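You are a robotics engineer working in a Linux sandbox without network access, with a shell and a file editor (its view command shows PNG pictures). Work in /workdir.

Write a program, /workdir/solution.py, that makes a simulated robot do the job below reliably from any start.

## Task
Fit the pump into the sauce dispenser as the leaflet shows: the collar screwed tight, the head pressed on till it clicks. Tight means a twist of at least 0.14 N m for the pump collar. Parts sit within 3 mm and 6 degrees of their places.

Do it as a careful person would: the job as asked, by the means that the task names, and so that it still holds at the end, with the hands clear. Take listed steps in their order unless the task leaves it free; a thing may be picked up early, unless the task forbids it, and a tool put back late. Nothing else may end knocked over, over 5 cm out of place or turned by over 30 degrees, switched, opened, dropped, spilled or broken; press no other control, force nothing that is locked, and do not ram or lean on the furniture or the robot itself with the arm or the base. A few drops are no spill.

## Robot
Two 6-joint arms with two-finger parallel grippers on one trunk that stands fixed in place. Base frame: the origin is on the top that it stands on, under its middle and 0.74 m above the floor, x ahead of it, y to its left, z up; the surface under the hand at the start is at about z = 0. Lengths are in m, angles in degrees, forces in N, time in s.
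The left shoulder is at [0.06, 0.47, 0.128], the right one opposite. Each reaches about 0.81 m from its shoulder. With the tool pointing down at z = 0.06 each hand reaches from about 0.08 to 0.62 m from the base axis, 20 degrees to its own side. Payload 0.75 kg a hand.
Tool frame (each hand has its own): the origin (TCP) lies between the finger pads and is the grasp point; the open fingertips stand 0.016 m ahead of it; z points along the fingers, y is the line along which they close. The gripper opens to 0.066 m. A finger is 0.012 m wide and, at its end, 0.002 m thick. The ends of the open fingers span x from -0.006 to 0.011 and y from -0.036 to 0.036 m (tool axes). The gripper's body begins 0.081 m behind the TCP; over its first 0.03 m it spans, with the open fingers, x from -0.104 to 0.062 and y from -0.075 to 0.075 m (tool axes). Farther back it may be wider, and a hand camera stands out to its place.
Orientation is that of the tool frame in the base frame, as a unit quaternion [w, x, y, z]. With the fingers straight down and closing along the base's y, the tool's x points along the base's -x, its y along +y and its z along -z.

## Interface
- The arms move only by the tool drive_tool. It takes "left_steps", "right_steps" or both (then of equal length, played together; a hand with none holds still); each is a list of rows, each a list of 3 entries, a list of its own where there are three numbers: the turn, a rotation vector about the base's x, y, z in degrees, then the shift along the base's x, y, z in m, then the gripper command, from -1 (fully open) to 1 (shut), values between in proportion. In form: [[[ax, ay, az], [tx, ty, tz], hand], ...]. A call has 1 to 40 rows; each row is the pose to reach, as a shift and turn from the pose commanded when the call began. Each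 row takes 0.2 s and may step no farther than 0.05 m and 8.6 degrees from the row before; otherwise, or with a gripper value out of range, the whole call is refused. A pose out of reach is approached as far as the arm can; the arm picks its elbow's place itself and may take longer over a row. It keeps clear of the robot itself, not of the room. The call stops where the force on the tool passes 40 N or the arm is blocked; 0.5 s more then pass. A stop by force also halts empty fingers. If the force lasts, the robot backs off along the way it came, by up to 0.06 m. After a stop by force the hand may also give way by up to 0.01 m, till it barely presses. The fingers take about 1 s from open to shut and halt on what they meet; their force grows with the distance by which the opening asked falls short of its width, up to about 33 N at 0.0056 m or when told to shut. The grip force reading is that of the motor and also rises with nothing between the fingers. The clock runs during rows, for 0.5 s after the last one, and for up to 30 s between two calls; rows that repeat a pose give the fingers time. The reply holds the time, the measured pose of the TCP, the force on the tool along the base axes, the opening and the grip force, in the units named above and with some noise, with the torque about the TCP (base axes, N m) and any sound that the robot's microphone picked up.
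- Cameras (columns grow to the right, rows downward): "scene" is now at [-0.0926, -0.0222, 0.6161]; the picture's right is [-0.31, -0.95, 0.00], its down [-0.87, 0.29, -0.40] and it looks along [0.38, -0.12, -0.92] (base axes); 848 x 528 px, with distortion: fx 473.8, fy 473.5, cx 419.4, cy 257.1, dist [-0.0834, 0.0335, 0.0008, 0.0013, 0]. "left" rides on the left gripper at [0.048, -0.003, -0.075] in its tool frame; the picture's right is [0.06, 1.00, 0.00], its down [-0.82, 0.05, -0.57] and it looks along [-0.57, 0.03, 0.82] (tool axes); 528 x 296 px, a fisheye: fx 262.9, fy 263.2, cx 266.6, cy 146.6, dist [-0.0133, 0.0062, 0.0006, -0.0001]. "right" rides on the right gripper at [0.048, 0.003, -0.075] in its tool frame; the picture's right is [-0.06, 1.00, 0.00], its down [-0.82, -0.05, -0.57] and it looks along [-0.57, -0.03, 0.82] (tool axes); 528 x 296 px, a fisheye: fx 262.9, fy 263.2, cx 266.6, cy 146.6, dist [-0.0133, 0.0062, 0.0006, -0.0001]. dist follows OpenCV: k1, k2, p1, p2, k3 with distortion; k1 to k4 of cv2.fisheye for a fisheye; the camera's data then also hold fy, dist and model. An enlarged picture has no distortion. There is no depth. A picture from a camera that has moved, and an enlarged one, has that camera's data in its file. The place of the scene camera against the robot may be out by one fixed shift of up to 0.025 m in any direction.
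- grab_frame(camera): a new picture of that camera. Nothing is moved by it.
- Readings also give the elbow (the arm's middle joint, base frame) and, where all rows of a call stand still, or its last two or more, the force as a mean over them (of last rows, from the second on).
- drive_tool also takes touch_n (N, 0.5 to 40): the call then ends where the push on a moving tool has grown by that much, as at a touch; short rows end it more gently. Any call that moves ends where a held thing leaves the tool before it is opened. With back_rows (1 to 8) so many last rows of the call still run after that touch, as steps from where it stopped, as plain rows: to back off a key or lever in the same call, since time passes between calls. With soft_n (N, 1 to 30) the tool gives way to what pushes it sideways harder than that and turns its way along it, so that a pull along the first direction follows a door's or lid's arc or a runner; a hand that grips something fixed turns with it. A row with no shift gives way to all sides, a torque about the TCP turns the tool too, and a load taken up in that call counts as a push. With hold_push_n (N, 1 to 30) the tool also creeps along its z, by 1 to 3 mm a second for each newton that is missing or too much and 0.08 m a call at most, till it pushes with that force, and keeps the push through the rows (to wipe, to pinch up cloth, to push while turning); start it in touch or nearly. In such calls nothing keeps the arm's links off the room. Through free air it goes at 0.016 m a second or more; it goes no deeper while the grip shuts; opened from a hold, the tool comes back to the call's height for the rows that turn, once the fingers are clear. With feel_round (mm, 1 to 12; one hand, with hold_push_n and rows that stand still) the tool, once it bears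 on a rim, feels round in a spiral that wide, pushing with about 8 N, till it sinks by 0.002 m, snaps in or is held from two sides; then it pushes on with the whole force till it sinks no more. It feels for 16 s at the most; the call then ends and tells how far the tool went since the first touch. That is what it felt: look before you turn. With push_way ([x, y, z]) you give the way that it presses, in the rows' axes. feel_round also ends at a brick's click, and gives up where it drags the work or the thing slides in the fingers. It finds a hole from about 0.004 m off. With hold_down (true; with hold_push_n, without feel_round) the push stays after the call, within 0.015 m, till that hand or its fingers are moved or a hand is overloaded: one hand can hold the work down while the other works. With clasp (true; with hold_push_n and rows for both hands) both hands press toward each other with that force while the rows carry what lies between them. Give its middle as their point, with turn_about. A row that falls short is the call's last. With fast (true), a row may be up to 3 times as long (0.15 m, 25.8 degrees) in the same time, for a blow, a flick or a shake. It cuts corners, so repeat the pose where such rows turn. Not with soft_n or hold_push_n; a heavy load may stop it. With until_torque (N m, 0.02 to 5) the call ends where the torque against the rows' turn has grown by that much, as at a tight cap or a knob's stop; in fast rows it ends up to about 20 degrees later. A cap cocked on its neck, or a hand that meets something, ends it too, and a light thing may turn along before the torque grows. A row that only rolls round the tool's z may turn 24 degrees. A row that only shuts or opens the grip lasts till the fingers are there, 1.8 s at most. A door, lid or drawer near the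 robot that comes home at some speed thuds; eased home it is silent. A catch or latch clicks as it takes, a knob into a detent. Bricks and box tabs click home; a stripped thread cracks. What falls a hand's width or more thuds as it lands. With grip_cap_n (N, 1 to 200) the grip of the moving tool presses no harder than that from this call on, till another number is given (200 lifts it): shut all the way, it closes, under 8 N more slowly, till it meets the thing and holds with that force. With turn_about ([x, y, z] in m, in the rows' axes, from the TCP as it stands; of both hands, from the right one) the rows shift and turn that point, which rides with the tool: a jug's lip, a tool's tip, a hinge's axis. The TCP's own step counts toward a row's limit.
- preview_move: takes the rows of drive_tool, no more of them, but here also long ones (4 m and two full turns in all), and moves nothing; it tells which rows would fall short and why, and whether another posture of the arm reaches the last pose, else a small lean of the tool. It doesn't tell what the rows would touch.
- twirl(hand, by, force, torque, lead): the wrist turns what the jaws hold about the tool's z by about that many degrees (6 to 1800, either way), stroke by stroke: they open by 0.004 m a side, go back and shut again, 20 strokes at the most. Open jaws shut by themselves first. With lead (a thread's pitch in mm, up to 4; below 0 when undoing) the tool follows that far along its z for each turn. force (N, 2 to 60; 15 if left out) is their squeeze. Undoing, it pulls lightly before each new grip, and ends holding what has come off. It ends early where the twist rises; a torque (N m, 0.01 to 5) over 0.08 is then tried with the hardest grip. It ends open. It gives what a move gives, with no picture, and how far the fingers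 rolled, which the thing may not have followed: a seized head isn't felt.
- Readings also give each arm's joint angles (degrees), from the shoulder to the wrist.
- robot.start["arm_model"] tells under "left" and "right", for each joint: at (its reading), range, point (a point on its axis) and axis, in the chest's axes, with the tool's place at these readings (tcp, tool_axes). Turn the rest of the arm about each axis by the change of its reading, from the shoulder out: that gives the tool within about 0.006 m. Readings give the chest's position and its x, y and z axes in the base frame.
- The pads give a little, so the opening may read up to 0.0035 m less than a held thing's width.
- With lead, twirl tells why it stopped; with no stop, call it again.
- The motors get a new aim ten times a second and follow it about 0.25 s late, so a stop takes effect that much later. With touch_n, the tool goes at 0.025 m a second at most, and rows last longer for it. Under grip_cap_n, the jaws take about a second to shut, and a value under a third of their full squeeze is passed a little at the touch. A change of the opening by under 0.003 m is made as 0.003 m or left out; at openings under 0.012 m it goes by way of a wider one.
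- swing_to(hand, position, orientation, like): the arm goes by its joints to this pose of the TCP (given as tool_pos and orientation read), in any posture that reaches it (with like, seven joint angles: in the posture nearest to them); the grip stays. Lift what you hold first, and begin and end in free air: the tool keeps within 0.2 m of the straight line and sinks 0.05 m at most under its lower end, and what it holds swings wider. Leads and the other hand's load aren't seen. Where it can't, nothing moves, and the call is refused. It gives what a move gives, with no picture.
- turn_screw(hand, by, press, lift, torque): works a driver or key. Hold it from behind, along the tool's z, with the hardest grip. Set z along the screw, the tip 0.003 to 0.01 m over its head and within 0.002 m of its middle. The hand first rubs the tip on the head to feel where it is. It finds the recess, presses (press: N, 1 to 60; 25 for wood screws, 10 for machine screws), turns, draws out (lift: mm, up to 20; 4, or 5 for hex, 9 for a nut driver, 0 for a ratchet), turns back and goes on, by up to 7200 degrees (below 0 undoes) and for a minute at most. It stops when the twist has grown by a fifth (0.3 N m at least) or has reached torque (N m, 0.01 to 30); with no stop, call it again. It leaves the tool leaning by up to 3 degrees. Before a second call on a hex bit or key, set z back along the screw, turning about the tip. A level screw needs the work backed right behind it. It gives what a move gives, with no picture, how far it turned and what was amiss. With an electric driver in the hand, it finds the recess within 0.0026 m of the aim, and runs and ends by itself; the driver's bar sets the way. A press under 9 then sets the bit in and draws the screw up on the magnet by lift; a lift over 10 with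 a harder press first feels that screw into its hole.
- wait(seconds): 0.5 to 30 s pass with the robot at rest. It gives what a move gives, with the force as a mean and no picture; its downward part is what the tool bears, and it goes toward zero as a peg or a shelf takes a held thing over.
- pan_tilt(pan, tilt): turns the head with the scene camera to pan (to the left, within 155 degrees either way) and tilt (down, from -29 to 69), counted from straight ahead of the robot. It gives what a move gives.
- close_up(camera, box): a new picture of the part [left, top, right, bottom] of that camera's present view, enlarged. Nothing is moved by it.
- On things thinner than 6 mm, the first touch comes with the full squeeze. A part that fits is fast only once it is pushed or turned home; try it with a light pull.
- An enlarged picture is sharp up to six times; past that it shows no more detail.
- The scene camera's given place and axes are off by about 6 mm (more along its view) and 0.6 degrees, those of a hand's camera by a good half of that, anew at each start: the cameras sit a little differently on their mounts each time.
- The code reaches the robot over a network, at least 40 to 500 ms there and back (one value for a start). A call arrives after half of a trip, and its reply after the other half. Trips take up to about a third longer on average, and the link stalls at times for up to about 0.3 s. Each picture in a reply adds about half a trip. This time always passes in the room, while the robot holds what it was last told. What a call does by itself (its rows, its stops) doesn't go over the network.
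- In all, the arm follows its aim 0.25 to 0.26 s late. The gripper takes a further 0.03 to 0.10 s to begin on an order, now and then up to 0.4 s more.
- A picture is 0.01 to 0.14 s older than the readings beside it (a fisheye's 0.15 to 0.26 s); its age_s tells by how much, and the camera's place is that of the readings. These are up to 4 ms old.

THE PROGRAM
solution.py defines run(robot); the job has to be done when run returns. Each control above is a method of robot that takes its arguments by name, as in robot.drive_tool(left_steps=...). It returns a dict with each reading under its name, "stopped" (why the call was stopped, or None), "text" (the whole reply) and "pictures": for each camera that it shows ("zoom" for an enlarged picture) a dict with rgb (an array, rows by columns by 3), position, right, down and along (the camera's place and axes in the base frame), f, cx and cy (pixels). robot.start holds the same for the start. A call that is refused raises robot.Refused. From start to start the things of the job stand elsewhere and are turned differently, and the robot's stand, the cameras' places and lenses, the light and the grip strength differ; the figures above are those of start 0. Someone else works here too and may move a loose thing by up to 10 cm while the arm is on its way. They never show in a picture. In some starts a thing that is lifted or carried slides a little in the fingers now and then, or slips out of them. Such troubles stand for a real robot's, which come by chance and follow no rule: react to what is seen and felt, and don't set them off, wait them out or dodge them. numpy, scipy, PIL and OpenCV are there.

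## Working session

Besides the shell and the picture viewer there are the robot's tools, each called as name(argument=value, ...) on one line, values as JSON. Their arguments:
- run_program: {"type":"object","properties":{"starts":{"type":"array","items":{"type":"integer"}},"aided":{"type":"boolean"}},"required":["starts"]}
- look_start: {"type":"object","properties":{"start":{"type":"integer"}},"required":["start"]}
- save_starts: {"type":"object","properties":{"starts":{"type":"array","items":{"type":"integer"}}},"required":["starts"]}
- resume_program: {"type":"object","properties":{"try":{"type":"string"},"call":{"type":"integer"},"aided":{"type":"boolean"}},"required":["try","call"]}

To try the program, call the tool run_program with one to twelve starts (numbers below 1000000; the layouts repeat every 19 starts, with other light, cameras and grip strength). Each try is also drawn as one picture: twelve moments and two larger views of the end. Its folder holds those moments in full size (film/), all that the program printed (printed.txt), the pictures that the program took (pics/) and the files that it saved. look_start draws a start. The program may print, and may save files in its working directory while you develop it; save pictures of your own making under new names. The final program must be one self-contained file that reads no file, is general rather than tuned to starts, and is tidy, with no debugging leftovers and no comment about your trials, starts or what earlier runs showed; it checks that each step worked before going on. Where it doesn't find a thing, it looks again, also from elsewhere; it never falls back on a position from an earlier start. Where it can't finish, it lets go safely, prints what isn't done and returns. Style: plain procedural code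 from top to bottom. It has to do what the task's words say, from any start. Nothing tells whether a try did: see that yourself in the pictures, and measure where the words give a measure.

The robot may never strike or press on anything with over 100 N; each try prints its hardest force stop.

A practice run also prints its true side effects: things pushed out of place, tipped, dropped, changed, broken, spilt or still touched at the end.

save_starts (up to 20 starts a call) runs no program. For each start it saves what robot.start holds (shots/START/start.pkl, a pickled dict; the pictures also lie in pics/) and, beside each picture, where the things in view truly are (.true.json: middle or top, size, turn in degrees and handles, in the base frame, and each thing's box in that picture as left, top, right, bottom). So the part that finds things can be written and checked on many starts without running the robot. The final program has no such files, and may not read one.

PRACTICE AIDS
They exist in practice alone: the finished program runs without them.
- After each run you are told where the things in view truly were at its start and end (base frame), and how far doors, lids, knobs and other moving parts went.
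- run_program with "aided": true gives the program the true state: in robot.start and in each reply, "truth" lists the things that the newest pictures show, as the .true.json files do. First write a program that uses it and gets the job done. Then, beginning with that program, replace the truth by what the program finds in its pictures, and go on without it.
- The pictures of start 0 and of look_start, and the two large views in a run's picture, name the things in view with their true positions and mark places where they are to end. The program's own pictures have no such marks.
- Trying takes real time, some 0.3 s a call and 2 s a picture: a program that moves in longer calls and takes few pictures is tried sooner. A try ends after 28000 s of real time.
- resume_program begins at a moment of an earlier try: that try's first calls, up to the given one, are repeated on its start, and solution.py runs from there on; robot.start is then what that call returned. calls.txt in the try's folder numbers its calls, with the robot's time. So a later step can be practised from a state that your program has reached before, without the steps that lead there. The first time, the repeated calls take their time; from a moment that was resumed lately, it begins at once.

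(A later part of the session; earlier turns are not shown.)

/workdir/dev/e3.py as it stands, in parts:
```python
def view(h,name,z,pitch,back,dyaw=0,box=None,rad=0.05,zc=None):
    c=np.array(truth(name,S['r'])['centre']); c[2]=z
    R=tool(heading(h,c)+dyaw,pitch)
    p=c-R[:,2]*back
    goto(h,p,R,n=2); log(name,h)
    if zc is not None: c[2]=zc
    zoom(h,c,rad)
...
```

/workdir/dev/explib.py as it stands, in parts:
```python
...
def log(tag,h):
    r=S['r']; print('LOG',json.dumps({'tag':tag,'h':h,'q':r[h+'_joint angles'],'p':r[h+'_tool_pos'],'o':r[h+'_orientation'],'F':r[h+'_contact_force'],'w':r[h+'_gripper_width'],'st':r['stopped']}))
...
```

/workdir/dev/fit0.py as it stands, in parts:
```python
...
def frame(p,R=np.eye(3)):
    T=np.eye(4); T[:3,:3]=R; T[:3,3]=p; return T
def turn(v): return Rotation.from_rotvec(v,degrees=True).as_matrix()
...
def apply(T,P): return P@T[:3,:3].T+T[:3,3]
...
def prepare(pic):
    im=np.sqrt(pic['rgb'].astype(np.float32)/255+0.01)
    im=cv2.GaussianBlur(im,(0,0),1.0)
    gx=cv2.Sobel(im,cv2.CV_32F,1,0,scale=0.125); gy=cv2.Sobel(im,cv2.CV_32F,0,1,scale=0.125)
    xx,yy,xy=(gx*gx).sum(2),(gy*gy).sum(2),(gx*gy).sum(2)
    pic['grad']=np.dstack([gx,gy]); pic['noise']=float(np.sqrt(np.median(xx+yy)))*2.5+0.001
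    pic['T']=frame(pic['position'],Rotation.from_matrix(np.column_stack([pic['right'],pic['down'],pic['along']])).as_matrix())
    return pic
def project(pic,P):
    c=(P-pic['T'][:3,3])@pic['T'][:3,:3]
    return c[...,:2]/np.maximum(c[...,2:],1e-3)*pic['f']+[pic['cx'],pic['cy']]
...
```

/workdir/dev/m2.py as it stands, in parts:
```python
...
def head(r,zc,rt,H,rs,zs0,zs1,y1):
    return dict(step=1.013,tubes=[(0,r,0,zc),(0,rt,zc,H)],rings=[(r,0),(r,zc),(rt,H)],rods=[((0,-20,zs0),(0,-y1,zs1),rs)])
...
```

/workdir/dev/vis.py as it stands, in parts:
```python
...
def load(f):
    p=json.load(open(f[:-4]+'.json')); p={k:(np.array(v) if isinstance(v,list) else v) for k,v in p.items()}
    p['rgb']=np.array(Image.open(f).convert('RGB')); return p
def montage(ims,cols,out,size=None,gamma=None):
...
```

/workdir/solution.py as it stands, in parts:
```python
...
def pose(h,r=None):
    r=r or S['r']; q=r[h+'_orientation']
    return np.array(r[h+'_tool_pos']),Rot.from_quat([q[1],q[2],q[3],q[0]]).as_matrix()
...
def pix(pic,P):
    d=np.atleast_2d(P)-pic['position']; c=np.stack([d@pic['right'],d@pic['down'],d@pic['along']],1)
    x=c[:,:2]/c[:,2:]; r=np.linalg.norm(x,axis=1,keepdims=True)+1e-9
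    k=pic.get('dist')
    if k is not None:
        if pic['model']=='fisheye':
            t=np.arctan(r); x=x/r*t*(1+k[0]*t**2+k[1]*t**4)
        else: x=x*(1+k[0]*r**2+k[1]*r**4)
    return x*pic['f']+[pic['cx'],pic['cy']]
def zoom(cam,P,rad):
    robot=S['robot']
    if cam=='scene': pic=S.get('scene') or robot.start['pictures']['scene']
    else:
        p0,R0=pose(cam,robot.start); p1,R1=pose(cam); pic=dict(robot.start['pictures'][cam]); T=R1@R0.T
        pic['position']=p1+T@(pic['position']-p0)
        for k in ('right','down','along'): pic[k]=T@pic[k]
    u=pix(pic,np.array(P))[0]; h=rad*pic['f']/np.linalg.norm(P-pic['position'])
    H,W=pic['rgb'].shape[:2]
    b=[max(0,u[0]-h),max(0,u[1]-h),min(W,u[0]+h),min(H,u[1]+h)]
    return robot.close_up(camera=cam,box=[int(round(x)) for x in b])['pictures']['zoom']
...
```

View /workdir/pics/z.png

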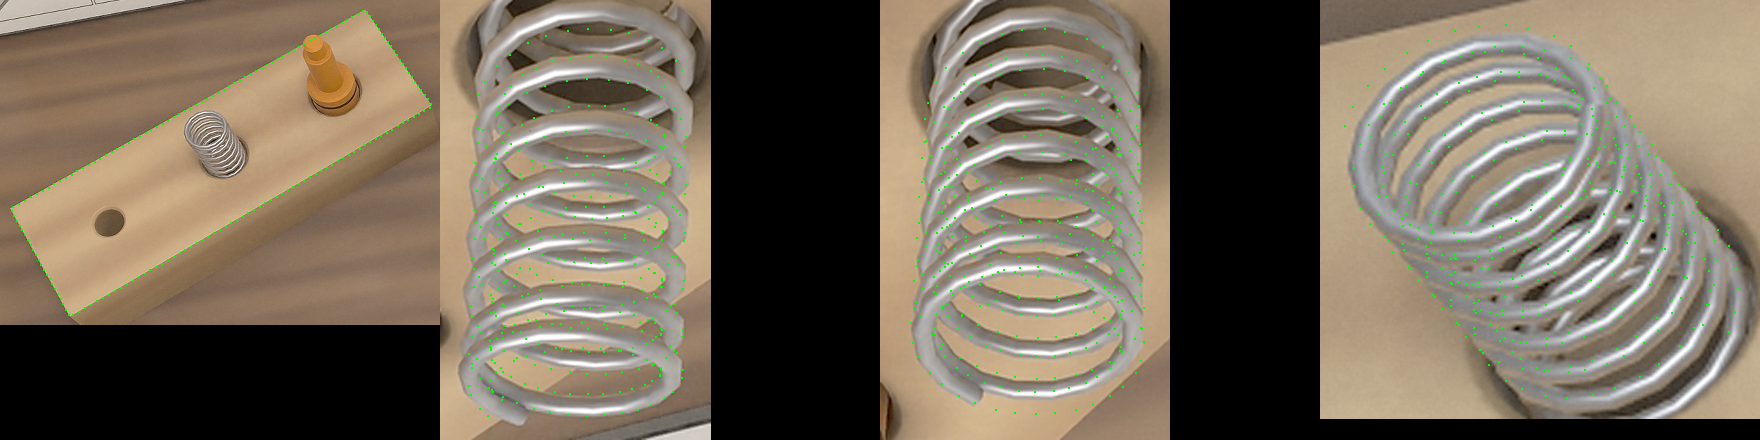

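```bash
cd /workdir; cat > dev/m5.py <<'EOF'
from dev.bundle import *
from scipy.optimize import differential_evolution as de
from scipy.ndimage import map_coordinates as mc
A='runs/006_start14/pics/%03d_zoom.png'
def helix(pitch,last,hand,n=6.6,k=24,r=9):
    a=np.arange(0,n*k)/k
    z=39-np.where(a<1,a*last,last+(a-1)*pitch)
    return np.column_stack([r*np.cos(-hand*a*2*np.pi),r*np.sin(-hand*a*2*np.pi),z])
ims=[]
for f,c in ((A%14,(0.424,0.1395,0.024)),(A%18,(0.421,0.138,0.025))):
    p=prepare(load(f)); im=p['rgb'].astype(np.float32)+5
    m=(np.log(im[...,2]/im[...,0])>-0.3).astype(np.uint8); m=np.minimum(cv2.distanceTransform(m,cv2.DIST_L2,3),4)-np.minimum(cv2.distanceTransform(1-m,cv2.DIST_L2,3),6)*0.7
    for hand in (1,-1):
        def pts(x): return project(p,apply(frame(np.array(c)+x[:3]*MM,turn([x[6],x[7],0])@turn([0,0,x[3]])),helix(x[4],x[5],hand)*MM))
        r=de(lambda x:-mc(m,pts(x).T[::-1],order=1).mean(),[(-3,3),(-3,3),(-1.5,1.5),(0,360),(4,5.6),(1,5.5),(-1,1),(-1,1)],seed=1,maxiter=120,popsize=20,tol=1e-4)
        print(hand,r.fun,r.x.round(2))
        o=cv2.resize(p['rgb'],None,fx=2,fy=2)
        for u in (pts(r.x)*2+0.5).round().astype(int): o[u[1]-1:u[1]+2,u[0]-1:u[0]+2]=(0,255,0)
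        ims.append(o[100:760,380:720])
montage(ims,4,'pics/z.png')
EOF
python3 -m dev.m5
```

```text
1 -3.6581482887268066 [ -0.13  -0.89   0.06 276.64   4.93   1.93   0.87   0.45]
-1 -2.622194 [ 3.   -2.12 -1.19 65.57  5.12  2.6   0.16 -0.21]
1 -3.520317316055298 [  0.28  -1.19   0.04 286.78   4.87   1.89   0.39   0.56]
-1 -3.0879099369049072 [ 2.82 -2.   -1.25 80.62  5.13  2.95 -0.23 -0.8 ]
```

View /workdir/pics/z.png

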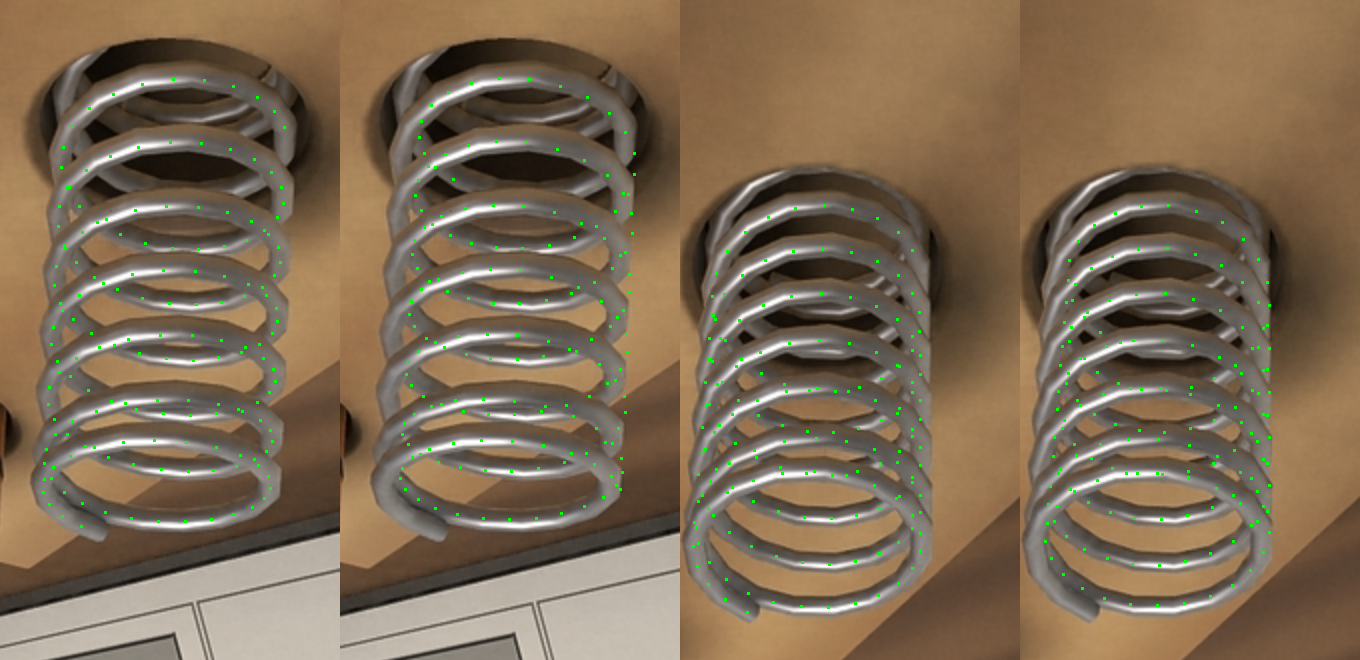

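```bash
cd /workdir; mkdir -p src; cat > src/a_base.py <<'EOF'
"""Fit the pump into the sauce dispenser: barrel, spring, plunger, collar, head.

The things are found with the scene camera and measured by fitting the edges of
their shapes to enlarged pictures. Each part is taken and set in under the eye
of the hand's camera, which sees the part and its seat in the same picture, so
that the errors of the arm's readings cancel.

Poses are 4 x 4 matrices in metres; shapes are in millimetres, z up from the foot.
"""
import cv2
import numpy as np
from scipy.spatial.transform import Rotation

MM = 0.001
HANDS = ("left", "right")
UP = np.array([0.0, 0.0, 1.0])
inv = np.linalg.inv
norm = np.linalg.norm

now = {}       # the robot, its last reply, the grips asked for, the cameras' corrections
things = {}    # name -> pose, for everything that stands free in the room
fitted = {}    # name -> pose on the dispenser, for the parts that are in


# ---------------------------------------------------------------- geometry

def unit(v):
    return v / (norm(v, axis=-1, keepdims=True) + 1e-12)


def frame(position=(0, 0, 0), rotation=np.eye(3)):
    T = np.eye(4)
    T[:3, :3], T[:3, 3] = rotation, position
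    return T


def turn(vector):
    return Rotation.from_rotvec(vector, degrees=True).as_matrix()


def rotvec(rotation):
    return Rotation.from_matrix(rotation).as_rotvec(degrees=True)


def rz(angle):
    c, s = np.cos(np.radians(angle)), np.sin(np.radians(angle))
    return np.array([[c, -s, 0], [s, c, 0], [0, 0, 1]])


def ry(angle):
    c, s = np.cos(np.radians(angle)), np.sin(np.radians(angle))
    return np.array([[c, 0, s], [0, 1, 0], [-s, 0, c]])


def spin(angle):
    return frame(rotation=rz(angle))


def rise(height):
    return frame(UP * height)


def apply(T, points):
    return np.asarray(points) @ T[:3, :3].T + T[:3, 3]


def bearing(vector):
    return np.degrees(np.arctan2(vector[1], vector[0]))


def wrap(angle):
    return (angle + 180) % 360 - 180


def angle_between(a, b):
    return np.degrees(np.arccos(np.clip(unit(a) @ unit(b), -1, 1)))


def with_axis(T, axis):
    """The pose T, tipped the shortest way till its z lies along axis."""
    return frame(T[:3, 3], turn(unit(np.cross(T[:3, 2], axis)) * angle_between(T[:3, 2], axis)) @ T[:3, :3])


# ------------------------------------------------------------------ shapes
# rings (radius, z), lines (from, to), rods (from, to, radius) and a wire give
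# edges; tubes (bore, radius, foot, top) and hulls (half-spaces) are the solid.

def hull(*planes):
    planes = np.array(planes, float)
    return planes / norm(planes[:, :3], axis=1, keepdims=True)


def box(low, high):
    return hull(*np.column_stack([np.vstack([np.eye(3), -np.eye(3)]), np.r_[high, np.negative(low)]]))


def polygon(*corners):
    return list(zip(corners, corners[1:] + corners[:1]))


def rectangle(x, y, z):
    return polygon((-x, -y, z), (x, -y, z), (x, y, z), (-x, y, z))


def helix():
    turns = np.linspace(0, 9, 181)
    angle = 2 * np.pi * turns
    return np.column_stack([9 * np.cos(angle), 9 * np.sin(angle), np.interp(turns, [0, 1, 8, 9], [1, 3, 37, 39])])


def fingers(width):
    """The two fingers and the gripper's body, in the tool frame."""
    y = width / MM / 2
    lines, hulls = [], [box((-50, -75, -200), (40, 75, -81))]
    for s in (1, -1):
        lines += [((8.2, s * y, 15.8), (-2.1, s * y, 15.8)), ((-2.1, s * y, 15.8), (-8, s * y, -20)),
                  ((8.2, s * y, 15.8), (11.2, s * (y + 18.5), -10))]
        hulls.append(hull((0, -s, 0, -y - 0.5), (0, s, 0.62, y + 13.5), (0, s, 0, y + 42), (1, 0, 0.12, 11),
                          (-1, 0, 0.17, 5.5), (0, 0, 1, 16.5), (0, 0, -1, 81)))
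    return dict(step=0.5, lines=lines, hulls=hulls)


SHAPES = {
    "dispenser": dict(step=2, lines=rectangle(62, 75, 102), rings=[(22, 102), (22, 118.8), (16.7, 120)],
                      tubes=[(15.5, 22, 102, 118.8)], hulls=[box((-62, -75, 0), (62, 75, 102))]),
    "block": dict(step=3, lines=rectangle(95, 32, 36), hulls=[box((-95, -32, 0), (95, 32, 36))]),
    "leaflet": dict(step=8, lines=polygon((-210, -93, 2), (210, -93, 2), (210, 53, 265), (-210, 53, 265)),
                    hulls=[hull((0, -263, 146, 24751), (1, 0, 0, 210), (-1, 0, 0, 210), (0, 1, 0, 97),
                                (0, 0, 1, 265), (0, 0, -1, 0))]),
    "barrel": dict(step=1.2, rings=[(6, 0), (14.75, 43.8), (20, 92), (20, 95), (16, 112), (13, 112), (11.5, 110.6)],
                   tubes=[(0, 6, 0, 40), (0, 14.75, 43.8, 92), (11.5, 20, 92, 95), (11.5, 16, 95, 111.9)]),
    "spring": dict(step=1, wire=helix(), cage=[(0, 10, 0, 40)]),
    "plunger": dict(step=0.7, rings=[(11.1, 1), (11.1, 14.2), (11.1, 16.1), (11.1, 21), (6.5, 48.5), (4.5, 56.8),
                                     (3.3, 58)],
                    tubes=[(0, 11.1, 1, 21), (0, 6.5, 21, 48.5), (0, 4.5, 48.5, 56.8)]),
    "collar": dict(step=1.2, rings=[(26.3, 0), (26, 36.8), (7, 38)],
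                   tubes=[(22.5, 26.3, 0, 35), (7, 26, 35, 36.8), (7, 24.8, 36.8, 38)]),
    "head": dict(step=1, rings=[(17, 0), (17, 21.4), (14.5, 24)], rods=[((0, -20, 15.8), (0, -58, 12.6), 4.5)],
                 tubes=[(0, 17, 0, 21.4), (0, 14.5, 21.4, 24)], hulls=[box((-3, -72, 9), (3, 0, 17))]),
}


def distance_to(shape, points):
    """A lower bound on the distance (mm) from points to a shape's solid."""
    found = [(points @ h[:, :3].T - h[:, 3]).max(1) for h in shape.get("hulls", ())]
    for _, radius, foot, top in shape.get("tubes", shape.get("cage", ())):
        side = norm(points[:, :2], axis=1) - radius
        end = np.maximum(foot - points[:, 2], points[:, 2] - top)
        found.append(np.minimum(np.maximum(side, end), 0) + np.hypot(np.maximum(side, 0), np.maximum(end, 0)))
    return np.min(found, axis=0)


def hidden(shape, points, eye):
    """Which points the shape's solid hides from the eye."""
    ray = eye - points
    ray = np.where(np.abs(ray) < 1e-9, 1e-9, ray)
    skin = 0.15
    out = np.zeros(len(points), bool)
    for bore, radius, foot, top in shape.get("tubes", ()):
        ends = np.clip(np.sort((np.array([foot + skin, top - skin]) - points[:, 2:]) / ray[:, 2:]), 0, 1)
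        nearest = np.clip(-(points[:, :2] * ray[:, :2]).sum(1) / (ray[:, :2] ** 2).sum(1), *ends.T)
        r = [norm(points[:, :2] + t[:, None] * ray[:, :2], axis=1) for t in (nearest, *ends.T)]
        out |= (ends[:, 1] > ends[:, 0]) & (r[0] < radius - skin) & (np.maximum(r[1], r[2]) > bore + skin)
    for h in shape.get("hulls", ()):
        rate = ray @ h[:, :3].T + 1e-12
        t = (h[:, 3] - skin - points @ h[:, :3].T) / rate
        out |= np.where(rate < 0, t, 0).max(1).clip(0) < np.where(rate > 0, t, 1).min(1).clip(None, 1)
    return out


def curves(shape, eye):
    """Points and tangents along the edges and limbs of a shape, as seen from the eye."""
    step, points, tangents = shape["step"], [], []
    for radius, z in shape.get("rings", ()):
        a = np.linspace(0, 2 * np.pi, int(2 * np.pi * radius / step) + 6, endpoint=False)
        points.append(np.column_stack([radius * np.cos(a), radius * np.sin(a), np.full(len(a), z)]))
        tangents.append(np.column_stack([-np.sin(a), np.cos(a), 0 * a]))
    lines = [np.array(line, float) for line in shape.get("lines", ())]
    rods = [((0, 0, foot), (0, 0, top), radius) for _, radius, foot, top in shape.get("tubes", ())]
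    for a, b, radius in rods + shape.get("rods", []):
        ends = np.array([a, b], float)
        along = unit(ends[1] - ends[0])
        out = eye - ends[0] - along * ((eye - ends[0]) @ along)
        c = radius / (norm(out) + 1e-9)
        if c < 0.98:
            lines += [ends + radius * (unit(out) * c + s * np.cross(along, unit(out)) * np.sqrt(1 - c * c))
                      for s in (1, -1)]
    for a, b in lines:
        n = int(norm(b - a) / step) + 1
        points.append(a + np.outer((np.arange(n) + 0.5) / n, b - a))
        tangents.append(np.tile(unit(b - a), (n, 1)))
    if "wire" in shape:
        along = unit(np.gradient(shape["wire"], axis=0))
        side = unit(np.cross(along, eye - shape["wire"]))
        points += [shape["wire"] + side, shape["wire"] - side]
        tangents += [along, along]
    return np.vstack(points), np.vstack(tangents)


def extent(model, T):
    """Points (m) that span a model: a list of (shape, pose within the model)."""
    return np.vstack([apply(T @ at, curves(shape, np.array([900.0, 0, 400]))[0] * MM) for shape, at in model])


def alone(name):
    return [(SHAPES[name], np.eye(4))]


def assembly():
    """The dispenser with the parts that are in it, as one model."""
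    return alone("dispenser") + [(SHAPES[name], at) for name, at in fitted.items() if name != "spring"]


def placed(model, T):
    return [(shape, T @ at) for shape, at in model]
EOF
cat > src/b_vision.py <<'EOF'


# ------------------------------------------------------------------ vision

def stated_pose(picture):
    axes = np.column_stack([picture["right"], picture["down"], picture["along"]])
    return frame(picture["position"], Rotation.from_matrix(axes).as_matrix())


def camera_pose(camera):
    if camera == "scene":
        return now["scene_error"] @ now["scene_stated"]
    return tool_pose(camera) @ now["mount"][camera]


def frame_pixels(camera, points):
    """Where points lie in the camera's own, distorted frame, and which are inside it."""
    lens = now["robot"].start["pictures"][camera]
    c = apply(inv(camera_pose(camera)), points)
    r = norm(c[:, :2], axis=1) + 1e-9
    t = np.arctan2(r, c[:, 2])
    if lens.get("model") != "fisheye":
        t = np.tan(np.minimum(t, 1.0))
    k = lens.get("dist", (0, 0))
    pixels = c[:, :2] * (t * (1 + k[0] * t ** 2 + k[1] * t ** 4) / r)[:, None] * lens["f"] + [lens["cx"], lens["cy"]]
    size = np.array(lens["rgb"].shape[1::-1])
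    return pixels, ((pixels > 0) & (pixels < size)).all(1), size


def enlarge(camera, area):
    """An enlarged picture of an area of the frame, with its gradients and the camera's pose."""
    reply = now["reply"] = now["robot"].close_up(camera=camera, box=[int(round(v)) for v in area])
    picture = dict(reply["pictures"]["zoom"], camera=camera)
    if camera == "scene":
        now["scene_stated"] = stated_pose(picture)
    picture["T"] = camera_pose(camera)
    return add_gradients(picture)


def add_gradients(picture):
    image = cv2.GaussianBlur(np.sqrt(picture["rgb"].astype(np.float32) / 255 + 0.01), (0, 0), 1.0)
    picture["gx"] = cv2.Sobel(image, cv2.CV_32F, 1, 0, scale=0.125)
    picture["gy"] = cv2.Sobel(image, cv2.CV_32F, 0, 1, scale=0.125)
    picture["noise"] = 2.5 * np.sqrt(np.median((picture["gx"] ** 2 + picture["gy"] ** 2).sum(2))) + 0.001
    return picture


def picture_of(camera, points, margin):
    """An enlarged picture that shows the points with a margin (m); None if they are out of view."""
    spread = np.vstack([points + margin * s * axis for axis in camera_pose(camera)[:3, :2].T for s in (1, -1)])
    pixels, inside, size = frame_pixels(camera, spread)
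    if inside.mean() < 0.15:
        return None
    low, high = pixels[inside].min(0), pixels[inside].max(0)
    half = np.maximum((high - low) / 2, size / 12)
    middle = np.clip((low + high) / 2, half, size - half)
    return enlarge(camera, np.r_[middle - half, middle + half])


def project(picture, points):
    c = (points - picture["T"][:3, 3]) @ picture["T"][:3, :3]
    return c[..., :2] / np.maximum(c[..., 2:], 1e-3) * picture["f"] + [picture["cx"], picture["cy"]]


def outline(model, T, picture, blockers=()):
    """The model's visible edge points: in the room, in the picture, and their normals there."""
    eye = picture["T"][:3, 3]
    points, tangents = [], []
    for shape, at in placed(model, T):
        p, t = curves(shape, apply(inv(at), eye) / MM)
        points.append(apply(at, p * MM))
        tangents.append(t @ at[:3, :3].T)
    points, tangents = np.vstack(points), np.vstack(tangents)
    pixels = project(picture, points)
    seen = ((pixels > 3) & (pixels < np.array(picture["rgb"].shape[1::-1]) - 4)).all(1)
    for shape, at in placed(model, T) + list(blockers):
        seen &= ~hidden(shape, apply(inv(at), points) / MM, apply(inv(at), eye) / MM)
    along = unit(project(picture, points + tangents * 1e-4) - pixels)
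    return points[seen], pixels[seen], np.column_stack([-along[:, 1], along[:, 0]])[seen]


def nearest_edges(picture, pixels, normals, reach):
    """Along each normal, the offset of the best edge within reach (px), and how clear it is."""
    offsets = np.arange(-reach - 0.5, reach + 0.51, 0.5)
    along = normals[:, ::-1] * [1, -1]
    gx = gy = 0
    for slide in (-1.5, 0, 1.5):
        at = ((pixels + slide * along)[:, None] + offsets[:, None] * normals[:, None]).astype(np.float32)
        gx = gx + cv2.remap(picture["gx"], at, None, cv2.INTER_LINEAR) / 3
        gy = gy + cv2.remap(picture["gy"], at, None, cv2.INTER_LINEAR) / 3
    across, lengthwise = (norm(gx * d[:, None, :1] + gy * d[:, None, 1:], axis=2) for d in (normals, along))
    clear = (across ** 2 - 3 * lengthwise ** 2) / (across ** 2 + lengthwise ** 2 + picture["noise"] ** 2)
    a, b, c = across[:, :-2], across[:, 1:-1], across[:, 2:]
    clear = clear[:, 1:-1].clip(0) * ((b >= a) & (b > c))
    best = np.arange(len(b)), np.argmax(clear * b ** 0.25 * np.exp(-(offsets[1:-1] / reach) ** 2), 1)
    between = np.clip(0.25 * (a - c)[best] / np.minimum((a - 2 * b + c)[best], -1e-9), -0.25, 0.25)
    return offsets[1:-1][best[1]] + between, clear[best]


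def fit(model, T, picture, doubt, blockers=(), reaches=(10, 6, 4, 3, 2, 2), expected=None):
    """The pose that lays the model's edges on the picture's, and the share of them that match.

    doubt is how far the expected pose may be off: three shifts (mm) and three turns (degrees), in its axes.
    """
    expected = T if expected is None else expected
    scale = np.r_[np.multiply(doubt[:3], MM), np.radians(doubt[3:])]
    prior = np.kron(np.eye(2), expected[:3, :3]) / scale
    prior = prior @ prior.T
    for reach in reaches:
        points, pixels, normals = outline(model, T, picture, blockers)
        if len(points) < 20:
            return T, 0.0
        offsets, clear = nearest_edges(picture, pixels, normals, reach)
        J = np.column_stack([((project(picture, points + 1e-5 * e) - pixels) * normals).sum(1) / 1e-5
                             for e in np.eye(3)])
        J = np.hstack([J, np.cross(points - T[:3, 3], J)])
        pull = np.r_[expected[:3, 3] - T[:3, 3], np.radians(rotvec(expected[:3, :3] @ T[:3, :3].T))]
        step = np.zeros(6)
        for spread in reach / np.array([1, 2, 3, 4]):
            weight = 0.25 * clear / (1 + ((offsets - J @ step) / spread) ** 2) ** 2
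            step = np.linalg.solve(J.T @ (J * weight[:, None]) + prior, J.T @ (weight * offsets) + prior @ pull)
        T = frame(T[:3, 3] + step[:3], turn(np.degrees(step[3:])) @ T[:3, :3])
    return T, float(np.mean(clear * np.exp(-(offsets - J @ step) ** 2)))


def edge_directions(picture, blur):
    """Two maps that tell how strongly, and which way, an edge runs near each pixel."""
    if ("edges", blur) not in picture:
        gx, gy = picture["gx"], picture["gy"]
        xx, yy, xy = (gx * gx).sum(2), (gy * gy).sum(2), (gx * gy).sum(2)
        maps = np.dstack([xx - yy, 2 * xy]) / (xx + yy + 2 * picture["noise"] ** 2)[..., None]
        picture["edges", blur] = cv2.GaussianBlur(maps.astype(np.float32), (0, 0), blur)
    return picture["edges", blur]


def sweep(model, T, picture, span, blockers=(), keep=3):
    """The best few shifts of the model within span (m), as (score, pose)."""
    points, _, normals = outline(model, T, picture, blockers)
    if len(points) < 20:
        return []
    every = max(1, len(points) // 120)
    points, normals = points[::every], normals[::every]
    sight = points.mean(0) - picture["T"][:3, 3]
    pixel = norm(sight) / picture["f"]
    stride = max(1.5, span / pixel / 28)
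    size = norm(points - points.mean(0), axis=1).max()
    across = np.arange(-span, span + 1e-9, stride * pixel)
    layers = int(np.clip(span / (1.5 * stride * pixel * norm(sight) / size), 1, 4))
    grid = np.stack(np.meshgrid(across, across, np.linspace(-span, span, 2 * layers + 1) * 0.7), -1).reshape(-1, 3)
    shifts = grid @ with_axis(picture["T"], sight)[:3, :3].T
    at = project(picture, points + shifts[:, None]).astype(np.float32)
    maps = edge_directions(picture, round(stride * 0.8, 1))
    wanted = np.column_stack([normals[:, 0] ** 2 - normals[:, 1] ** 2, 2 * normals[:, 0] * normals[:, 1]])
    score = (cv2.remap(maps, at, None, cv2.INTER_NEAREST) * wanted).sum(2).mean(1)
    found = []
    for _ in range(keep):
        i = score.argmax()
        found.append((score[i], frame(shifts[i]) @ T))
        score[norm(grid[:, :2] - grid[i, :2], axis=1) < 3 * stride * pixel] = -1
    return found


def match(model, T, picture, span, doubt, blockers=()):
    """Search for the model within span (m) of T, then fit it: its pose and the share of edges that match."""
    if picture is None:
        return T, 0.0
    starts = [T] + [start for _, start in sweep(model, T, picture, span, blockers)]
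    rough = [fit(model, start, picture, doubt, blockers, (16, 10, 6, 4, 3), T) for start in starts]
    return fit(model, max(rough, key=lambda r: r[1])[0], picture, doubt, blockers, (4, 3, 2, 2), T)


def hands_in_view():
    return [(fingers(opening(hand)), tool_pose(hand)) for hand in HANDS]


def calibrate_mount(hand):
    """Correct the place of a hand's camera by where it sees its own fingers."""
    model, T = [(dict(fingers(opening(hand)), hulls=[]), np.eye(4))], tool_pose(hand)
    picture = picture_of(hand, extent(model, T), 0.008)
    seen, quality = match(model, T, picture, 0.01, (4, 4, 4, 0.25, 0.25, 0.25))
    if quality > 0.6:
        now["mount"][hand] = inv(seen) @ picture["T"]
    return quality > 0.6
EOF
cat > src/c_arm.py <<'EOF'


# -------------------------------------------------------------------- arms

UPPER_ARM, ELBOW_OFFSET, FOREARM, HAND_LENGTH = 0.3059, 11.31, 0.3, 0.1997
OPEN = 0.066


def tool_pose(hand):
    w, x, y, z = now["reply"][hand + "_orientation"]
    return frame(now["reply"][hand + "_tool_pos"], Rotation.from_quat([x, y, z, w]).as_matrix())


def opening(hand):
    return now["reply"][hand + "_gripper_width"]


def shoulder(hand):
    start = now["robot"].start
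    return np.add(start["chest position"], start["arm_model"][hand]["point"][1])


def joints_now(hand):
    mirror = 1 if hand == "right" else -1
    return np.delete(now["reply"][hand + "_joint angles"], 2) * [mirror, 1, 1, mirror, 1, mirror]


def arm_at(hand, q):
    """The elbow's place and the tool's pose for six joint angles."""
    elbow = shoulder(hand) + UPPER_ARM * (rz(q[0]) @ ry(q[1] + ELBOW_OFFSET))[:, 2]
    fore = rz(q[0]) @ ry(q[1] + q[2])
    rotation = fore @ rz(q[3]) @ ry(q[4]) @ rz(q[5])
    return elbow, frame(elbow + FOREARM * fore[:, 2] + HAND_LENGTH * rotation[:, 2], rotation)


def joints_for(hand, T):
    """Joint angles for a tool pose, with the wrist bent down and away from its limits; None if there are none."""
    wrist = T[:3, 3] - HAND_LENGTH * T[:3, 2] - shoulder(hand)
    d = norm(wrist)
    if not 0.13 < d < 0.6:
        return None
    lean = np.degrees(np.arctan2(norm(wrist[:2]), wrist[2]))
    upper, fore = (np.degrees(np.arccos((a * a + d * d - b * b) / (2 * a * d)))
                   for a, b in ((UPPER_ARM, FOREARM), (FOREARM, UPPER_ARM)))
    W = (rz(bearing(wrist)) @ ry(lean + fore)).T @ T[:3, :3]
    q = np.array([bearing(wrist), lean - upper - ELBOW_OFFSET, upper + fore + ELBOW_OFFSET,
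                  bearing(W[:, 2]), angle_between(W[:, 2], UP), bearing([-W[2, 0], W[2, 1]])])
    within = (q > [-165, -98, 15, -140, 12, -168]) & (q < [165, 66, 172, 140, 123, 168])
    return q if within.all() else None


def hand_spheres(width):
    """Spheres (x, y, z, radius in the tool frame) that cover the gripper."""
    spheres = [(0.003, s * (width / 2 + 0.8 * r), z, r) for s in (1, -1)
               for z, r in ((0.011, 0.005), (0, 0.008), (-0.015, 0.012), (-0.035, 0.017), (-0.06, 0.021))]
    spheres += [(x, y, -0.099, 0.02) for x in (-0.03, 0.007, 0.044) for y in np.linspace(-0.057, 0.057, 5)]
    spheres += [(x, y, z, 0.02) for x in (-0.058, -0.086) for y in (-0.025, 0.025) for z in (-0.099, -0.13)]
    return np.array(spheres + [(0.048, 0, -0.08, 0.014)] + [(0, 0, z, 0.045) for z in (-0.135, -0.17, -0.2)])


def fixed_parts():
    """The camera's mast and the feet of the arms."""
    mast = dict(tubes=[(0, 30, 0, 700)]), frame(rotation=ry(-11))
    feet = [(dict(tubes=[(0, 105, 0, 15), (0, 65, 0, 165)]), frame(shoulder(hand) * [1, 1, 0])) for hand in HANDS]
    return [mast, (dict(tubes=[(0, 52, 0, 20)]), np.eye(4))] + feet


def obstacles(*without):
    found = fixed_parts()
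    for name, T in things.items():
        if name not in without:
            found += placed(assembly() if name == "dispenser" else alone(name), T)
    return [(shape, inv(T)) for shape, T in found]


def clearance(hand, q, around, width=OPEN, load=None, fingertips=True):
    """How far (m) the arm, and the load (points in the tool frame), stay from the table and the obstacles."""
    elbow, T = arm_at(hand, q)
    spheres = hand_spheres(width)[0 if fingertips else 10:]
    if load is not None:
        spheres = np.vstack([spheres, np.column_stack([load, np.zeros(len(load))])])
    wrist = T[:3, 3] - HAND_LENGTH * T[:3, 2]
    points = np.vstack([apply(T, spheres[:, :3]), np.linspace(wrist, elbow, 7)[1:]])
    radii = np.r_[spheres[:, 3], np.full(6, 0.035)]
    gaps = [distance_to(shape, apply(back, points) / MM) * MM - radii for shape, back in around]
    upper_arm = np.linspace(shoulder(hand), elbow, 8)[:6]
    folded = norm(points[:len(spheres), None] - upper_arm, axis=2).min(1) - spheres[:, 3] - 0.03
    return min(np.min(gaps), folded.min(), (points[:, 2] - radii + 0.02 * (radii < 0.009)).min())


def rows_for(hand, start, poses):
    return [[rotvec(T[:3, :3] @ start[:3, :3].T).tolist(), (T[:3, 3] - start[:3, 3]).tolist(), now["grip"][hand]]
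            for T in poses]


def drive(hand, poses, **options):
    """Run through poses a row apart; False if the move was stopped."""
    start = tool_pose(hand)
    for i in range(0, len(poses), 40):
        rows = rows_for(hand, start, poses[i:i + 40])
        now["reply"] = now["robot"].drive_tool(**{hand + "_steps": rows}, **options)
        if now["reply"]["stopped"]:
            return False
        start = poses[i:i + 40][-1]
    return True


def line(a, b, step):
    """Poses from a to b, at most step (m) and 5 degrees apart."""
    shift, twist = b[:3, 3] - a[:3, 3], rotvec(b[:3, :3] @ a[:3, :3].T)
    n = int(max(norm(shift) / step, norm(twist) / 5)) + 1
    return [frame(a[:3, 3] + shift * k / n, turn(twist * k / n) @ a[:3, :3]) for k in range(1, n + 1)]


def glide(hand, T, step=0.015, **options):
    return drive(hand, line(tool_pose(hand), T, step), **options)


def settle(hand, T, sideways=0.6, height=1.5, tries=6):
    """Bring the tool to T, and take out what the joints' friction leaves, to within so many mm."""
    if not glide(hand, T):
        return False
    for _ in range(tries):
        at = tool_pose(hand)
        shift, twist = T[:3, 3] - at[:3, 3], rotvec(T[:3, :3] @ at[:3, :3].T)
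        if norm(shift[:2]) < sideways * MM and abs(shift[2]) < height * MM and norm(twist) < 0.8:
            break
        if not drive(hand, [frame(at[:3, 3] + (shift * [0.8, 0.8, 0.6]).clip(-0.004, 0.004),
                                  turn((0.6 * twist).clip(-2, 2)) @ at[:3, :3])]):
            return False
    return True


def set_grip(hand, width):
    now["grip"][hand] = float(np.clip(1 - 2 * width / OPEN, -1, 1))
    drive(hand, [tool_pose(hand)] * 2)


def joint_path(hand, stations):
    """Joint angles, a row apart, through the stations."""
    path = []
    for a, b in zip(stations, stations[1:]):
        fine = [arm_at(hand, q)[1] for q in np.linspace(a, b, 9)]
        rows = max(max(norm(U[:3, 3] - V[:3, 3]) / 0.038, norm(rotvec(U[:3, :3] @ V[:3, :3].T)) / 7.5)
                   for U, V in zip(fine, fine[1:]))
        path += list(np.linspace(a, b, int(8 * rows) + 2)[1:])
    return path


def raised(hand, T, height):
    """Joint angles for T lifted to a height, drawn in toward the shoulder where the arm is too short."""
    inward = unit((shoulder(hand) - T[:3, 3]) * [1, 1, 0])
    for draw in (0, 0.04, 0.08, 0.13, 0.2, -0.05, -0.1):
        q = joints_for(hand, frame(UP * max(0, height - T[2, 3]) + draw * inward) @ T)
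        if q is not None:
            return q
    return None


def route(hand, q_from, q_to, load=None, width=OPEN):
    """The shortest of a few paths between two postures that keeps clear of things, or else the clearest."""
    around = obstacles()
    ends = [(arm_at(hand, q)[1], q) for q in (q_from, q_to)]
    wanted = min([0.025] + [clearance(hand, q, around, width, load) - 0.002 for _, q in ends])
    best = (-1, None)
    for height in (0, 0.2, 0.25, 0.3, 0.36, 0.42):
        over = [raised(hand, T, height) for T, _ in ends if T[2, 3] < height - 0.01]
        path = joint_path(hand, [q_from] + [q for q in over if q is not None] + [q_to])
        gap = min(clearance(hand, q, around, width, load) for q in path)
        if gap >= wanted:
            return path
        best = max(best, (gap, path), key=lambda b: b[0])
    return best[1] if best[0] > 0 else None


def travel(hand, T, load=None):
    """Take the tool to T through free air; False if it didn't get there."""
    for _ in range(2):
        goal = joints_for(hand, T)
        path = None if goal is None else route(hand, joints_now(hand), goal, load, opening(hand))
        if path is None:
            return False
        drive(hand, [arm_at(hand, q)[1] for q in path])
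        at = tool_pose(hand)
        if norm(at[:3, 3] - T[:3, 3]) < 0.02 and norm(rotvec(at[:3, :3] @ T[:3, :3].T)) < 6:
            return True
    return False


def tool_rotation(heading, pitch):
    """Fingers down and closing level, tipped forward by pitch along a heading."""
    return rz(heading) @ ry(180 - pitch)


def park(hand):
    """Take a hand out of the way, high on its own side."""
    T = frame(shoulder(hand) * [1, 1, 0] + [0.24, 0, 0.35], tool_rotation(0, 0))
    return norm(tool_pose(hand)[:3, 3] - T[:3, 3]) < 0.03 or travel(hand, T)


def robot_allows(hand, poses):
    """Whether the robot itself sees no obstacle to going through these poses."""
    reply = now["robot"].preview_move(**{hand + "_steps": rows_for(hand, tool_pose(hand), poses)})
    return not any("fall short" in key for key in reply)
EOF
cat > src/d_steps.py <<'EOF'


# ---------------------------------------------------------------- planning
# height: where the pads cross the part's axis (mm); depth: how far along the tool that point lies;
# pitch: the tool's liked lean from the part's axis; entry, seat: the part's foot over the table (mm)
# where it meets the stack, and where it is let go.

GRIPS = {
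    "barrel": dict(height=106, depth=9.5, width=32, pitch=25, entry=120, seat=28),
    "spring": dict(height=30, depth=9, width=20, pitch=25, entry=140, seat=122),
    "plunger": dict(height=39, depth=8, width=13, pitch=25, entry=140, seat=115),
    "collar": dict(height=24, depth=5, width=53, pitch=0, entry=175, seat=114),
    "head": dict(height=13.5, depth=8, width=34, pitch=20, entry=175, seat=155),
}
PITCHES = (0, 12, 25, 35, 45, 55, 65)


def grasp_for(name, heading, pitch):
    """The tool's pose on a part, in the part's frame."""
    grip, rotation = GRIPS[name], tool_rotation(heading, pitch)
    pad = [0.5 if name == "collar" else 2.5, 0, grip["depth"]]
    return frame((UP * grip["height"] - rotation @ pad) * MM, rotation)


def strain(hand, poses, around, width):
    """How ill a run of tool poses suits the arm: 0 and up, infinite where it can't be done."""
    cost, last = 0, None
    for T in poses:
        q = joints_for(hand, T)
        if q is None or (last is not None and np.abs(q - last).max() > 70):
            return np.inf
        gap = clearance(hand, q, around, width)
        if gap < 0.002:
            return np.inf
        cost = max(cost, (max(0, 0.03 - gap) / 0.012) ** 2 + (max(0, 55 - q[2]) / 15) ** 2
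                   + (max(0, 32 - q[4]) / 9) ** 2 + (q[3] / 70) ** 2 + (q[5] / 130) ** 4)
        last = q
    return cost


def pick_poses(name, T):
    """For a grasp pose T: the tool's poses to look from, to grip at and to lift to."""
    return [T @ rise(-0.055), T, rise(0.045) @ T]


def place_poses(name, seat, grasp):
    """For a seat's pose: the tool's poses to look from, to enter at and to let go at."""
    entry = seat @ rise((GRIPS[name]["entry"] + 12) * MM) @ grasp
    return [frame(0.035 * unit(entry[:3, 0] * [1, 1, 0])) @ entry, entry, seat @ rise(GRIPS[name]["seat"] * MM) @ grasp]


def best_seat(name, hand, grasp, around):
    """The least strain with which the hand sets the part in, and the part's turn on the dispenser for it."""
    width = GRIPS[name]["width"] * MM + 0.012
    return min((strain(hand, place_poses(name, things["dispenser"] @ spin(yaw), grasp), around, width), yaw)
               for yaw in ([0] if name == "head" else range(0, 360, 15)))


def plans(name):
    """Ways to take a part and set it in, the best first, as (cost, hand, grasp)."""
    around, found = obstacles(name), []
    for hand in HANDS:
        for pitch in PITCHES:
            lean = (abs(pitch - GRIPS[name]["pitch"]) / 20) ** 2
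            common = None if name == "head" else best_seat(name, hand, grasp_for(name, 0, pitch), around)[0]
            for heading in range(0, 360, 15):
                if common == np.inf or (name == "head" and abs(np.cos(np.radians(heading))) > 0.75):
                    continue
                grasp = grasp_for(name, heading, pitch)
                cost = lean + strain(hand, pick_poses(name, things[name] @ grasp), around, OPEN)
                if cost < np.inf:
                    cost += best_seat(name, hand, grasp, around)[0] if common is None else common
                if cost < np.inf:
                    found.append((cost, hand, grasp))
    return sorted(found, key=lambda plan: plan[0])


# ------------------------------------------------------------------ taking

def sight(hand, name, T, span):
    """A free-standing part as the hand's camera sees it near T: its pose and the match's quality."""
    picture = picture_of(hand, extent(alone(name), T), span)
    around = hands_in_view()
    if name in ("spring", "plunger"):
        around.append((SHAPES["block"], T @ rise(-0.026)))
    return match(alone(name), T, picture, span, (15, 15, 15, 2, 2, 10 if name in ("head", "spring") else 0.01), around)


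def take(name, hand, grasp):
    T = things[name]
    park(HANDS[hand == "left"])
    set_grip(hand, OPEN)
    travel(hand, pick_poses(name, T @ grasp)[0])
    T, quality = sight(hand, name, T, 0.022)
    settle(hand, T @ grasp @ rise(-0.028), 1.5, 3)
    T, quality = sight(hand, name, T, 0.006)
    settle(hand, T @ grasp, 0.8, 1.0)
    T, quality = sight(hand, name, T, 0.004)
    set_grip(hand, 0)
    held = inv(tool_pose(hand)) @ T
    print("width", opening(hand), now["reply"][hand + "_finger_force"])
    del things[name]
    glide(hand, rise(0.045) @ tool_pose(hand), 0.01)
    return in_hand(hand, name, held)


def in_hand(hand, name, held, picture=None):
    T = tool_pose(hand) @ held
    picture = picture or picture_of(hand, extent(alone(name), T), 0.008)
    T, quality = match(alone(name), T, picture, 0.005, (3, 3, 3, 2, 2, 5 if name in ("head", "spring") else 0.01), hands_in_view())
    return inv(tool_pose(hand)) @ T


def see_seat(hand, name, held, seat, span):
    points = np.vstack([extent(assembly(), seat), extent(alone(name), tool_pose(hand) @ held)])
    picture = picture_of(hand, points[points[:, 2] > 0.08], 0.005)
    held = in_hand(hand, name, held, picture)
    around = hands_in_view() + placed(alone(name), tool_pose(hand) @ held)
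    seat, quality = match(assembly(), seat, picture, span, (15, 15, 15, 4, 4, 4), around)
    return held, seat
EOF
cat > src/z_debug.py <<'EOF'


# ---- development hooks
import json, pickle, time
from PIL import Image
np.set_printoptions(precision=4,suppress=True,linewidth=200)
DBG={'n':0,'t0':time.time()}
def label(model):
    return '+'.join(next((k for k,v in SHAPES.items() if v is s),'other') for s,_ in model)
def mmv(v): return np.round(np.array(v)*1e3,1).tolist()
_match=match
def match(model,T,picture,span,doubt,blockers=()):
    t=time.time(); U,q=_match(model,T,picture,span,doubt,blockers)
    if picture is not None:
        DBG['n']+=1
        im=(255*(picture['rgb']/255.)**0.6).astype(np.uint8)
        for u in outline(model,U,picture,blockers)[1].round().astype(int): im[u[1]:u[1]+2,u[0]:u[0]+2]=(0,255,0)
        Image.fromarray(im).save('ov_%03d_%s.jpg'%(DBG['n'],label(model)[-14:]),quality=88)
        pickle.dump(dict(model=model,T=T,U=U,q=q,span=span,doubt=doubt,blockers=blockers,call=picture.get('call'),cam={k:picture[k] for k in('T','f','cx','cy','camera')}),open('ov_%03d.pkl'%DBG['n'],'wb'))
    print('  match#%d'%DBG['n'],picture and picture['camera'],label(model),'q %.2f'%q,'d',mmv(U[:3,3]-T[:3,3]),'rot',rotvec(U[:3,:3]@T[:3,:3].T).round(1).tolist(),'t=%.0f'%now['reply']['time'],'(%.1fs)'%(time.time()-t))
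    return U,q
class Spy:
    def __init__(s,r): s.r=r; s.start=r.start; s.Refused=r.Refused; s.n=0
    def __getattr__(s,k):
        def f(**kw):
            s.n+=1; r=getattr(s.r,k)(**kw)
            if 'zoom' in r.get('pictures',{}): r['pictures']['zoom']['call']=s.n
            extra={a:b for a,b in r.items() if a not in s.start and a not in('truth',) and 'joints allow' not in a}
            if extra or r.get('stopped'): print('  call',s.n,k,r.get('stopped'),extra)
            return r
        return f
def truth(name,r=None):
    for t in (r or now['reply'])['truth']:
        if name in t['name']: return t
def true_pose(name,r=None):
    t=truth(name,r); T=frame([*t['centre'][:2],t['foot_top_z'][0]],rz(t['yaw']))
    return T@frame([0,0.0275,0]) if name=='head' else T
def begin_aided(robot):
    robot=Spy(robot)
    now.update(robot=robot,reply=robot.start,grip={h:-1.0 for h in HANDS},scene_error=np.eye(4),scene_stated=stated_pose(robot.start['pictures']['scene']))
    now['mount']={h:inv(tool_pose(h))@stated_pose(robot.start['pictures'][h]) for h in HANDS}
    for name in SHAPES:
        if truth(name): things[name]=true_pose(name)
    return robot
EOF
cat > dev/e5.py <<'EOF'
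def rel(hand,held,seat):
    D=inv(seat)@tool_pose(hand)@held
    print('   rel',mmv(D[:3,3]),'tilt',(np.degrees(D[:2,2])).round(1),'F',now['reply'][hand+'_contact_force'],'w',opening(hand))
def run(robot):
    robot=begin_aided(robot)
    for h in HANDS: print(calibrate_mount(h))
    for name in ('barrel','spring','plunger'):
        t=time.time(); P=plans(name); print(name,len(P),time.time()-t)
        cost,hand,grasp=P[0]; print(cost,hand,angle_between(grasp[:3,2],-UP),joints_for(hand,things[name]@grasp))
        held=take(name,hand,grasp); print('grasp err',mmv((held@grasp)[:3,3]),rotvec((held@grasp)[:3,:3]))
        yaw=best_seat(name,hand,inv(held),obstacles())[1]
        seat=things['dispenser']
        print(travel(hand,place_poses(name,seat@spin(yaw),inv(held))[0],extent(alone(name),held)[::20]))
        held,seat=see_seat(hand,name,held,seat,0.022); rel(hand,held,seat)
        g=GRIPS[name]
        for z in ([126,90,84,70,45,31] if name=='barrel' else [147,143,136,128,g['seat']]):
            settle(hand,seat@spin(yaw)@rise(z*MM)@inv(held),tries=4 if z>=(84 if name=='barrel' else 143) else 0); rel(hand,held,seat)
            held,seat=see_seat(hand,name,held,seat,0.004); rel(hand,held,seat); print('   ',truth(name))
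        set_grip(hand,g['width']*MM+0.014)
        glide(hand,tool_pose(hand)@rise(-0.06))
        picture_of(hand,extent(alone('dispenser'),seat),0.01); print('   ',truth(name))
        fitted[name]=rise({'barrel':0.028,'spring':0.075,'plunger':0.115}[name])
    park(hand); picture_of('scene',extent(alone('dispenser'),seat),0.03)
    print(now['reply']['truth'], time.time()-DBG['t0'])
EOF
cat src/a_base.py src/b_vision.py src/c_arm.py src/d_steps.py src/z_debug.py dev/e5.py > solution.py
cat > dev/off.py <<'EOF'
import pickle,json,sys,time
import numpy as np
def load_core(extra=''):
    import glob
    ns={}; exec(compile(''.join(open(f).read() for f in sorted(glob.glob('src/[a-y]_*.py')))+extra,'core','exec'),ns); return ns
class Fake:
    def __init__(s,start): s.start=start
def truths(s):
    T={}
    for c in ['scene','left','right']:
        for t in json.load(open(f'shots/{s}/pics/000_{c}.true.json'))['things']: T[t['name'].split()[-1]]=t
    return T
def setup(ns,s,fill=True):
    d=pickle.load(open(f'shots/{s}/start.pkl','rb')); now=ns['now']; now.clear(); ns['things'].clear(); ns['fitted'].clear()
    now.update(robot=Fake(d),reply=d,grip={'left':-1,'right':-1})
    out={}
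    for n,t in truths(s).items():
        T=ns['frame']([*t['centre'][:2],t['foot_top_z'][0]],ns['rz'](t['yaw']))
        out[n]=T@ns['frame']([0,0.0275,0]) if n=='head' else T
    if 'block' not in out: out['block']=ns['rise'](-0.026)@out['spring']
    if fill: ns['things'].update(out)
    return out
EOF
cat > dev/t_plan.py <<'EOF'
from dev.off import *
ns=load_core(); globals().update(ns); np.set_printoptions(precision=0,suppress=True)
for s in map(int,sys.argv[1:]):
    setup(ns,s); line_=''
    for name,z in (('barrel',28),('spring',75),('plunger',115),('collar',104),('head',160)):
        if name not in things: continue
        t=time.time(); P=plans(name)
        if P:
            c,h,g=P[0]; line_+=f' | {name} {h[0]} p{angle_between(g[:3,2],-UP):.0f} c{c:.1f}'
        else: line_+=f' | {name} NONE'
        del things[name]; fitted[name]=rise(z*MM)
    print(s,line_,'%.1fs'%(time.time()-t),flush=True)
EOF
python3 -m dev.t_plan $(seq 0 18)
```

```text
0  | barrel l p25 c3.0 | spring l p25 c6.2 | plunger l p25 c4.6 | collar r p0 c2.0 | head r p12 c2.0 0.2s
1  | barrel l p25 c3.0 | spring l p25 c6.2 | plunger l p25 c4.5 | collar r p12 c3.5 | head r p25 c2.5 0.1s
2  | barrel l p25 c3.0 | spring l p25 c6.2 | plunger r p25 c4.5 | collar r p0 c1.8 | head r p12 c1.9 0.2s
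3  | barrel l p25 c3.0 | spring l p25 c6.1 | plunger r p25 c4.5 | collar r p0 c1.8 | head r p12 c2.3 0.2s
4  | barrel r p25 c3.0 | spring l p35 c7.1 | plunger r p35 c4.7 | collar r p12 c3.6 | head r p12 c3.4 0.2s
5  | spring r p25 c2.1 | plunger l p25 c0.7 | collar r p0 c1.6 | head r p12 c1.9 0.2s
6  | barrel r p25 c3.0 | spring r p25 c6.1 | plunger l p25 c4.6 | collar r p12 c3.3 | head r p12 c1.9 0.2s
7  | barrel l p25 c4.9 | spring l p25 c6.2 | plunger l p25 c4.6 | collar r p25 c3.5 | head r p25 c2.9 0.2s
8  | barrel l p25 c3.0 | spring r p25 c6.1 | plunger r p25 c4.5 | collar r p25 c3.8 | head r p25 c2.5 0.1s
9  | barrel l p25 c3.0 | spring l p25 c6.2 | plunger l p25 c4.6 | collar l p12 c3.2 | head r p25 c3.6 0.1s
10  | barrel l p12 c3.4 | spring l p25 c6.2 | plunger l p25 c4.6 | collar r p0 c1.8 | head r p12 c2.0 0.2s
11  | barrel l p25 c3.0 | spring l p25 c6.2 | plunger l p25 c4.6 | collar r p12 c4.1 | head r p12 c2.5 0.2s
12  | barrel l p25 c3.0 | spring r p25 c6.1 | plunger l p25 c4.5 | collar r p0 c3.6 | head r p25 c5.3 0.1s
13  | barrel r p25 c3.0 | spring l p25 c6.8 | plunger l p35 c5.2 | collar r p25 c6.3 | head r p12 c3.6 0.1s
14  | barrel r p25 c3.0 | spring l p35 c6.8 | plunger l p35 c5.0 | collar r p0 c1.8 | head r p12 c1.9 0.2s
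15  | barrel l p25 c3.0 | spring l p25 c6.2 | plunger l p25 c4.5 | collar r p0 c2.5 | head r p12 c1.9 0.2s
16  | barrel l p25 c3.0 | spring l p25 c6.2 | plunger l p25 c4.5 | collar r p0 c1.9 | head r p0 c4.4 0.1s
17  | barrel l p25 c3.0 | spring r p25 c6.2 | plunger r p25 c4.5 | collar r p0 c1.8 | head r p12 c2.0 0.2s
18  | barrel l p25 c3.0 | spring l p25 c6.2 | plunger l p25 c4.6 | collar r p12 c3.6 | head r p12 c2.3 0.2s
```

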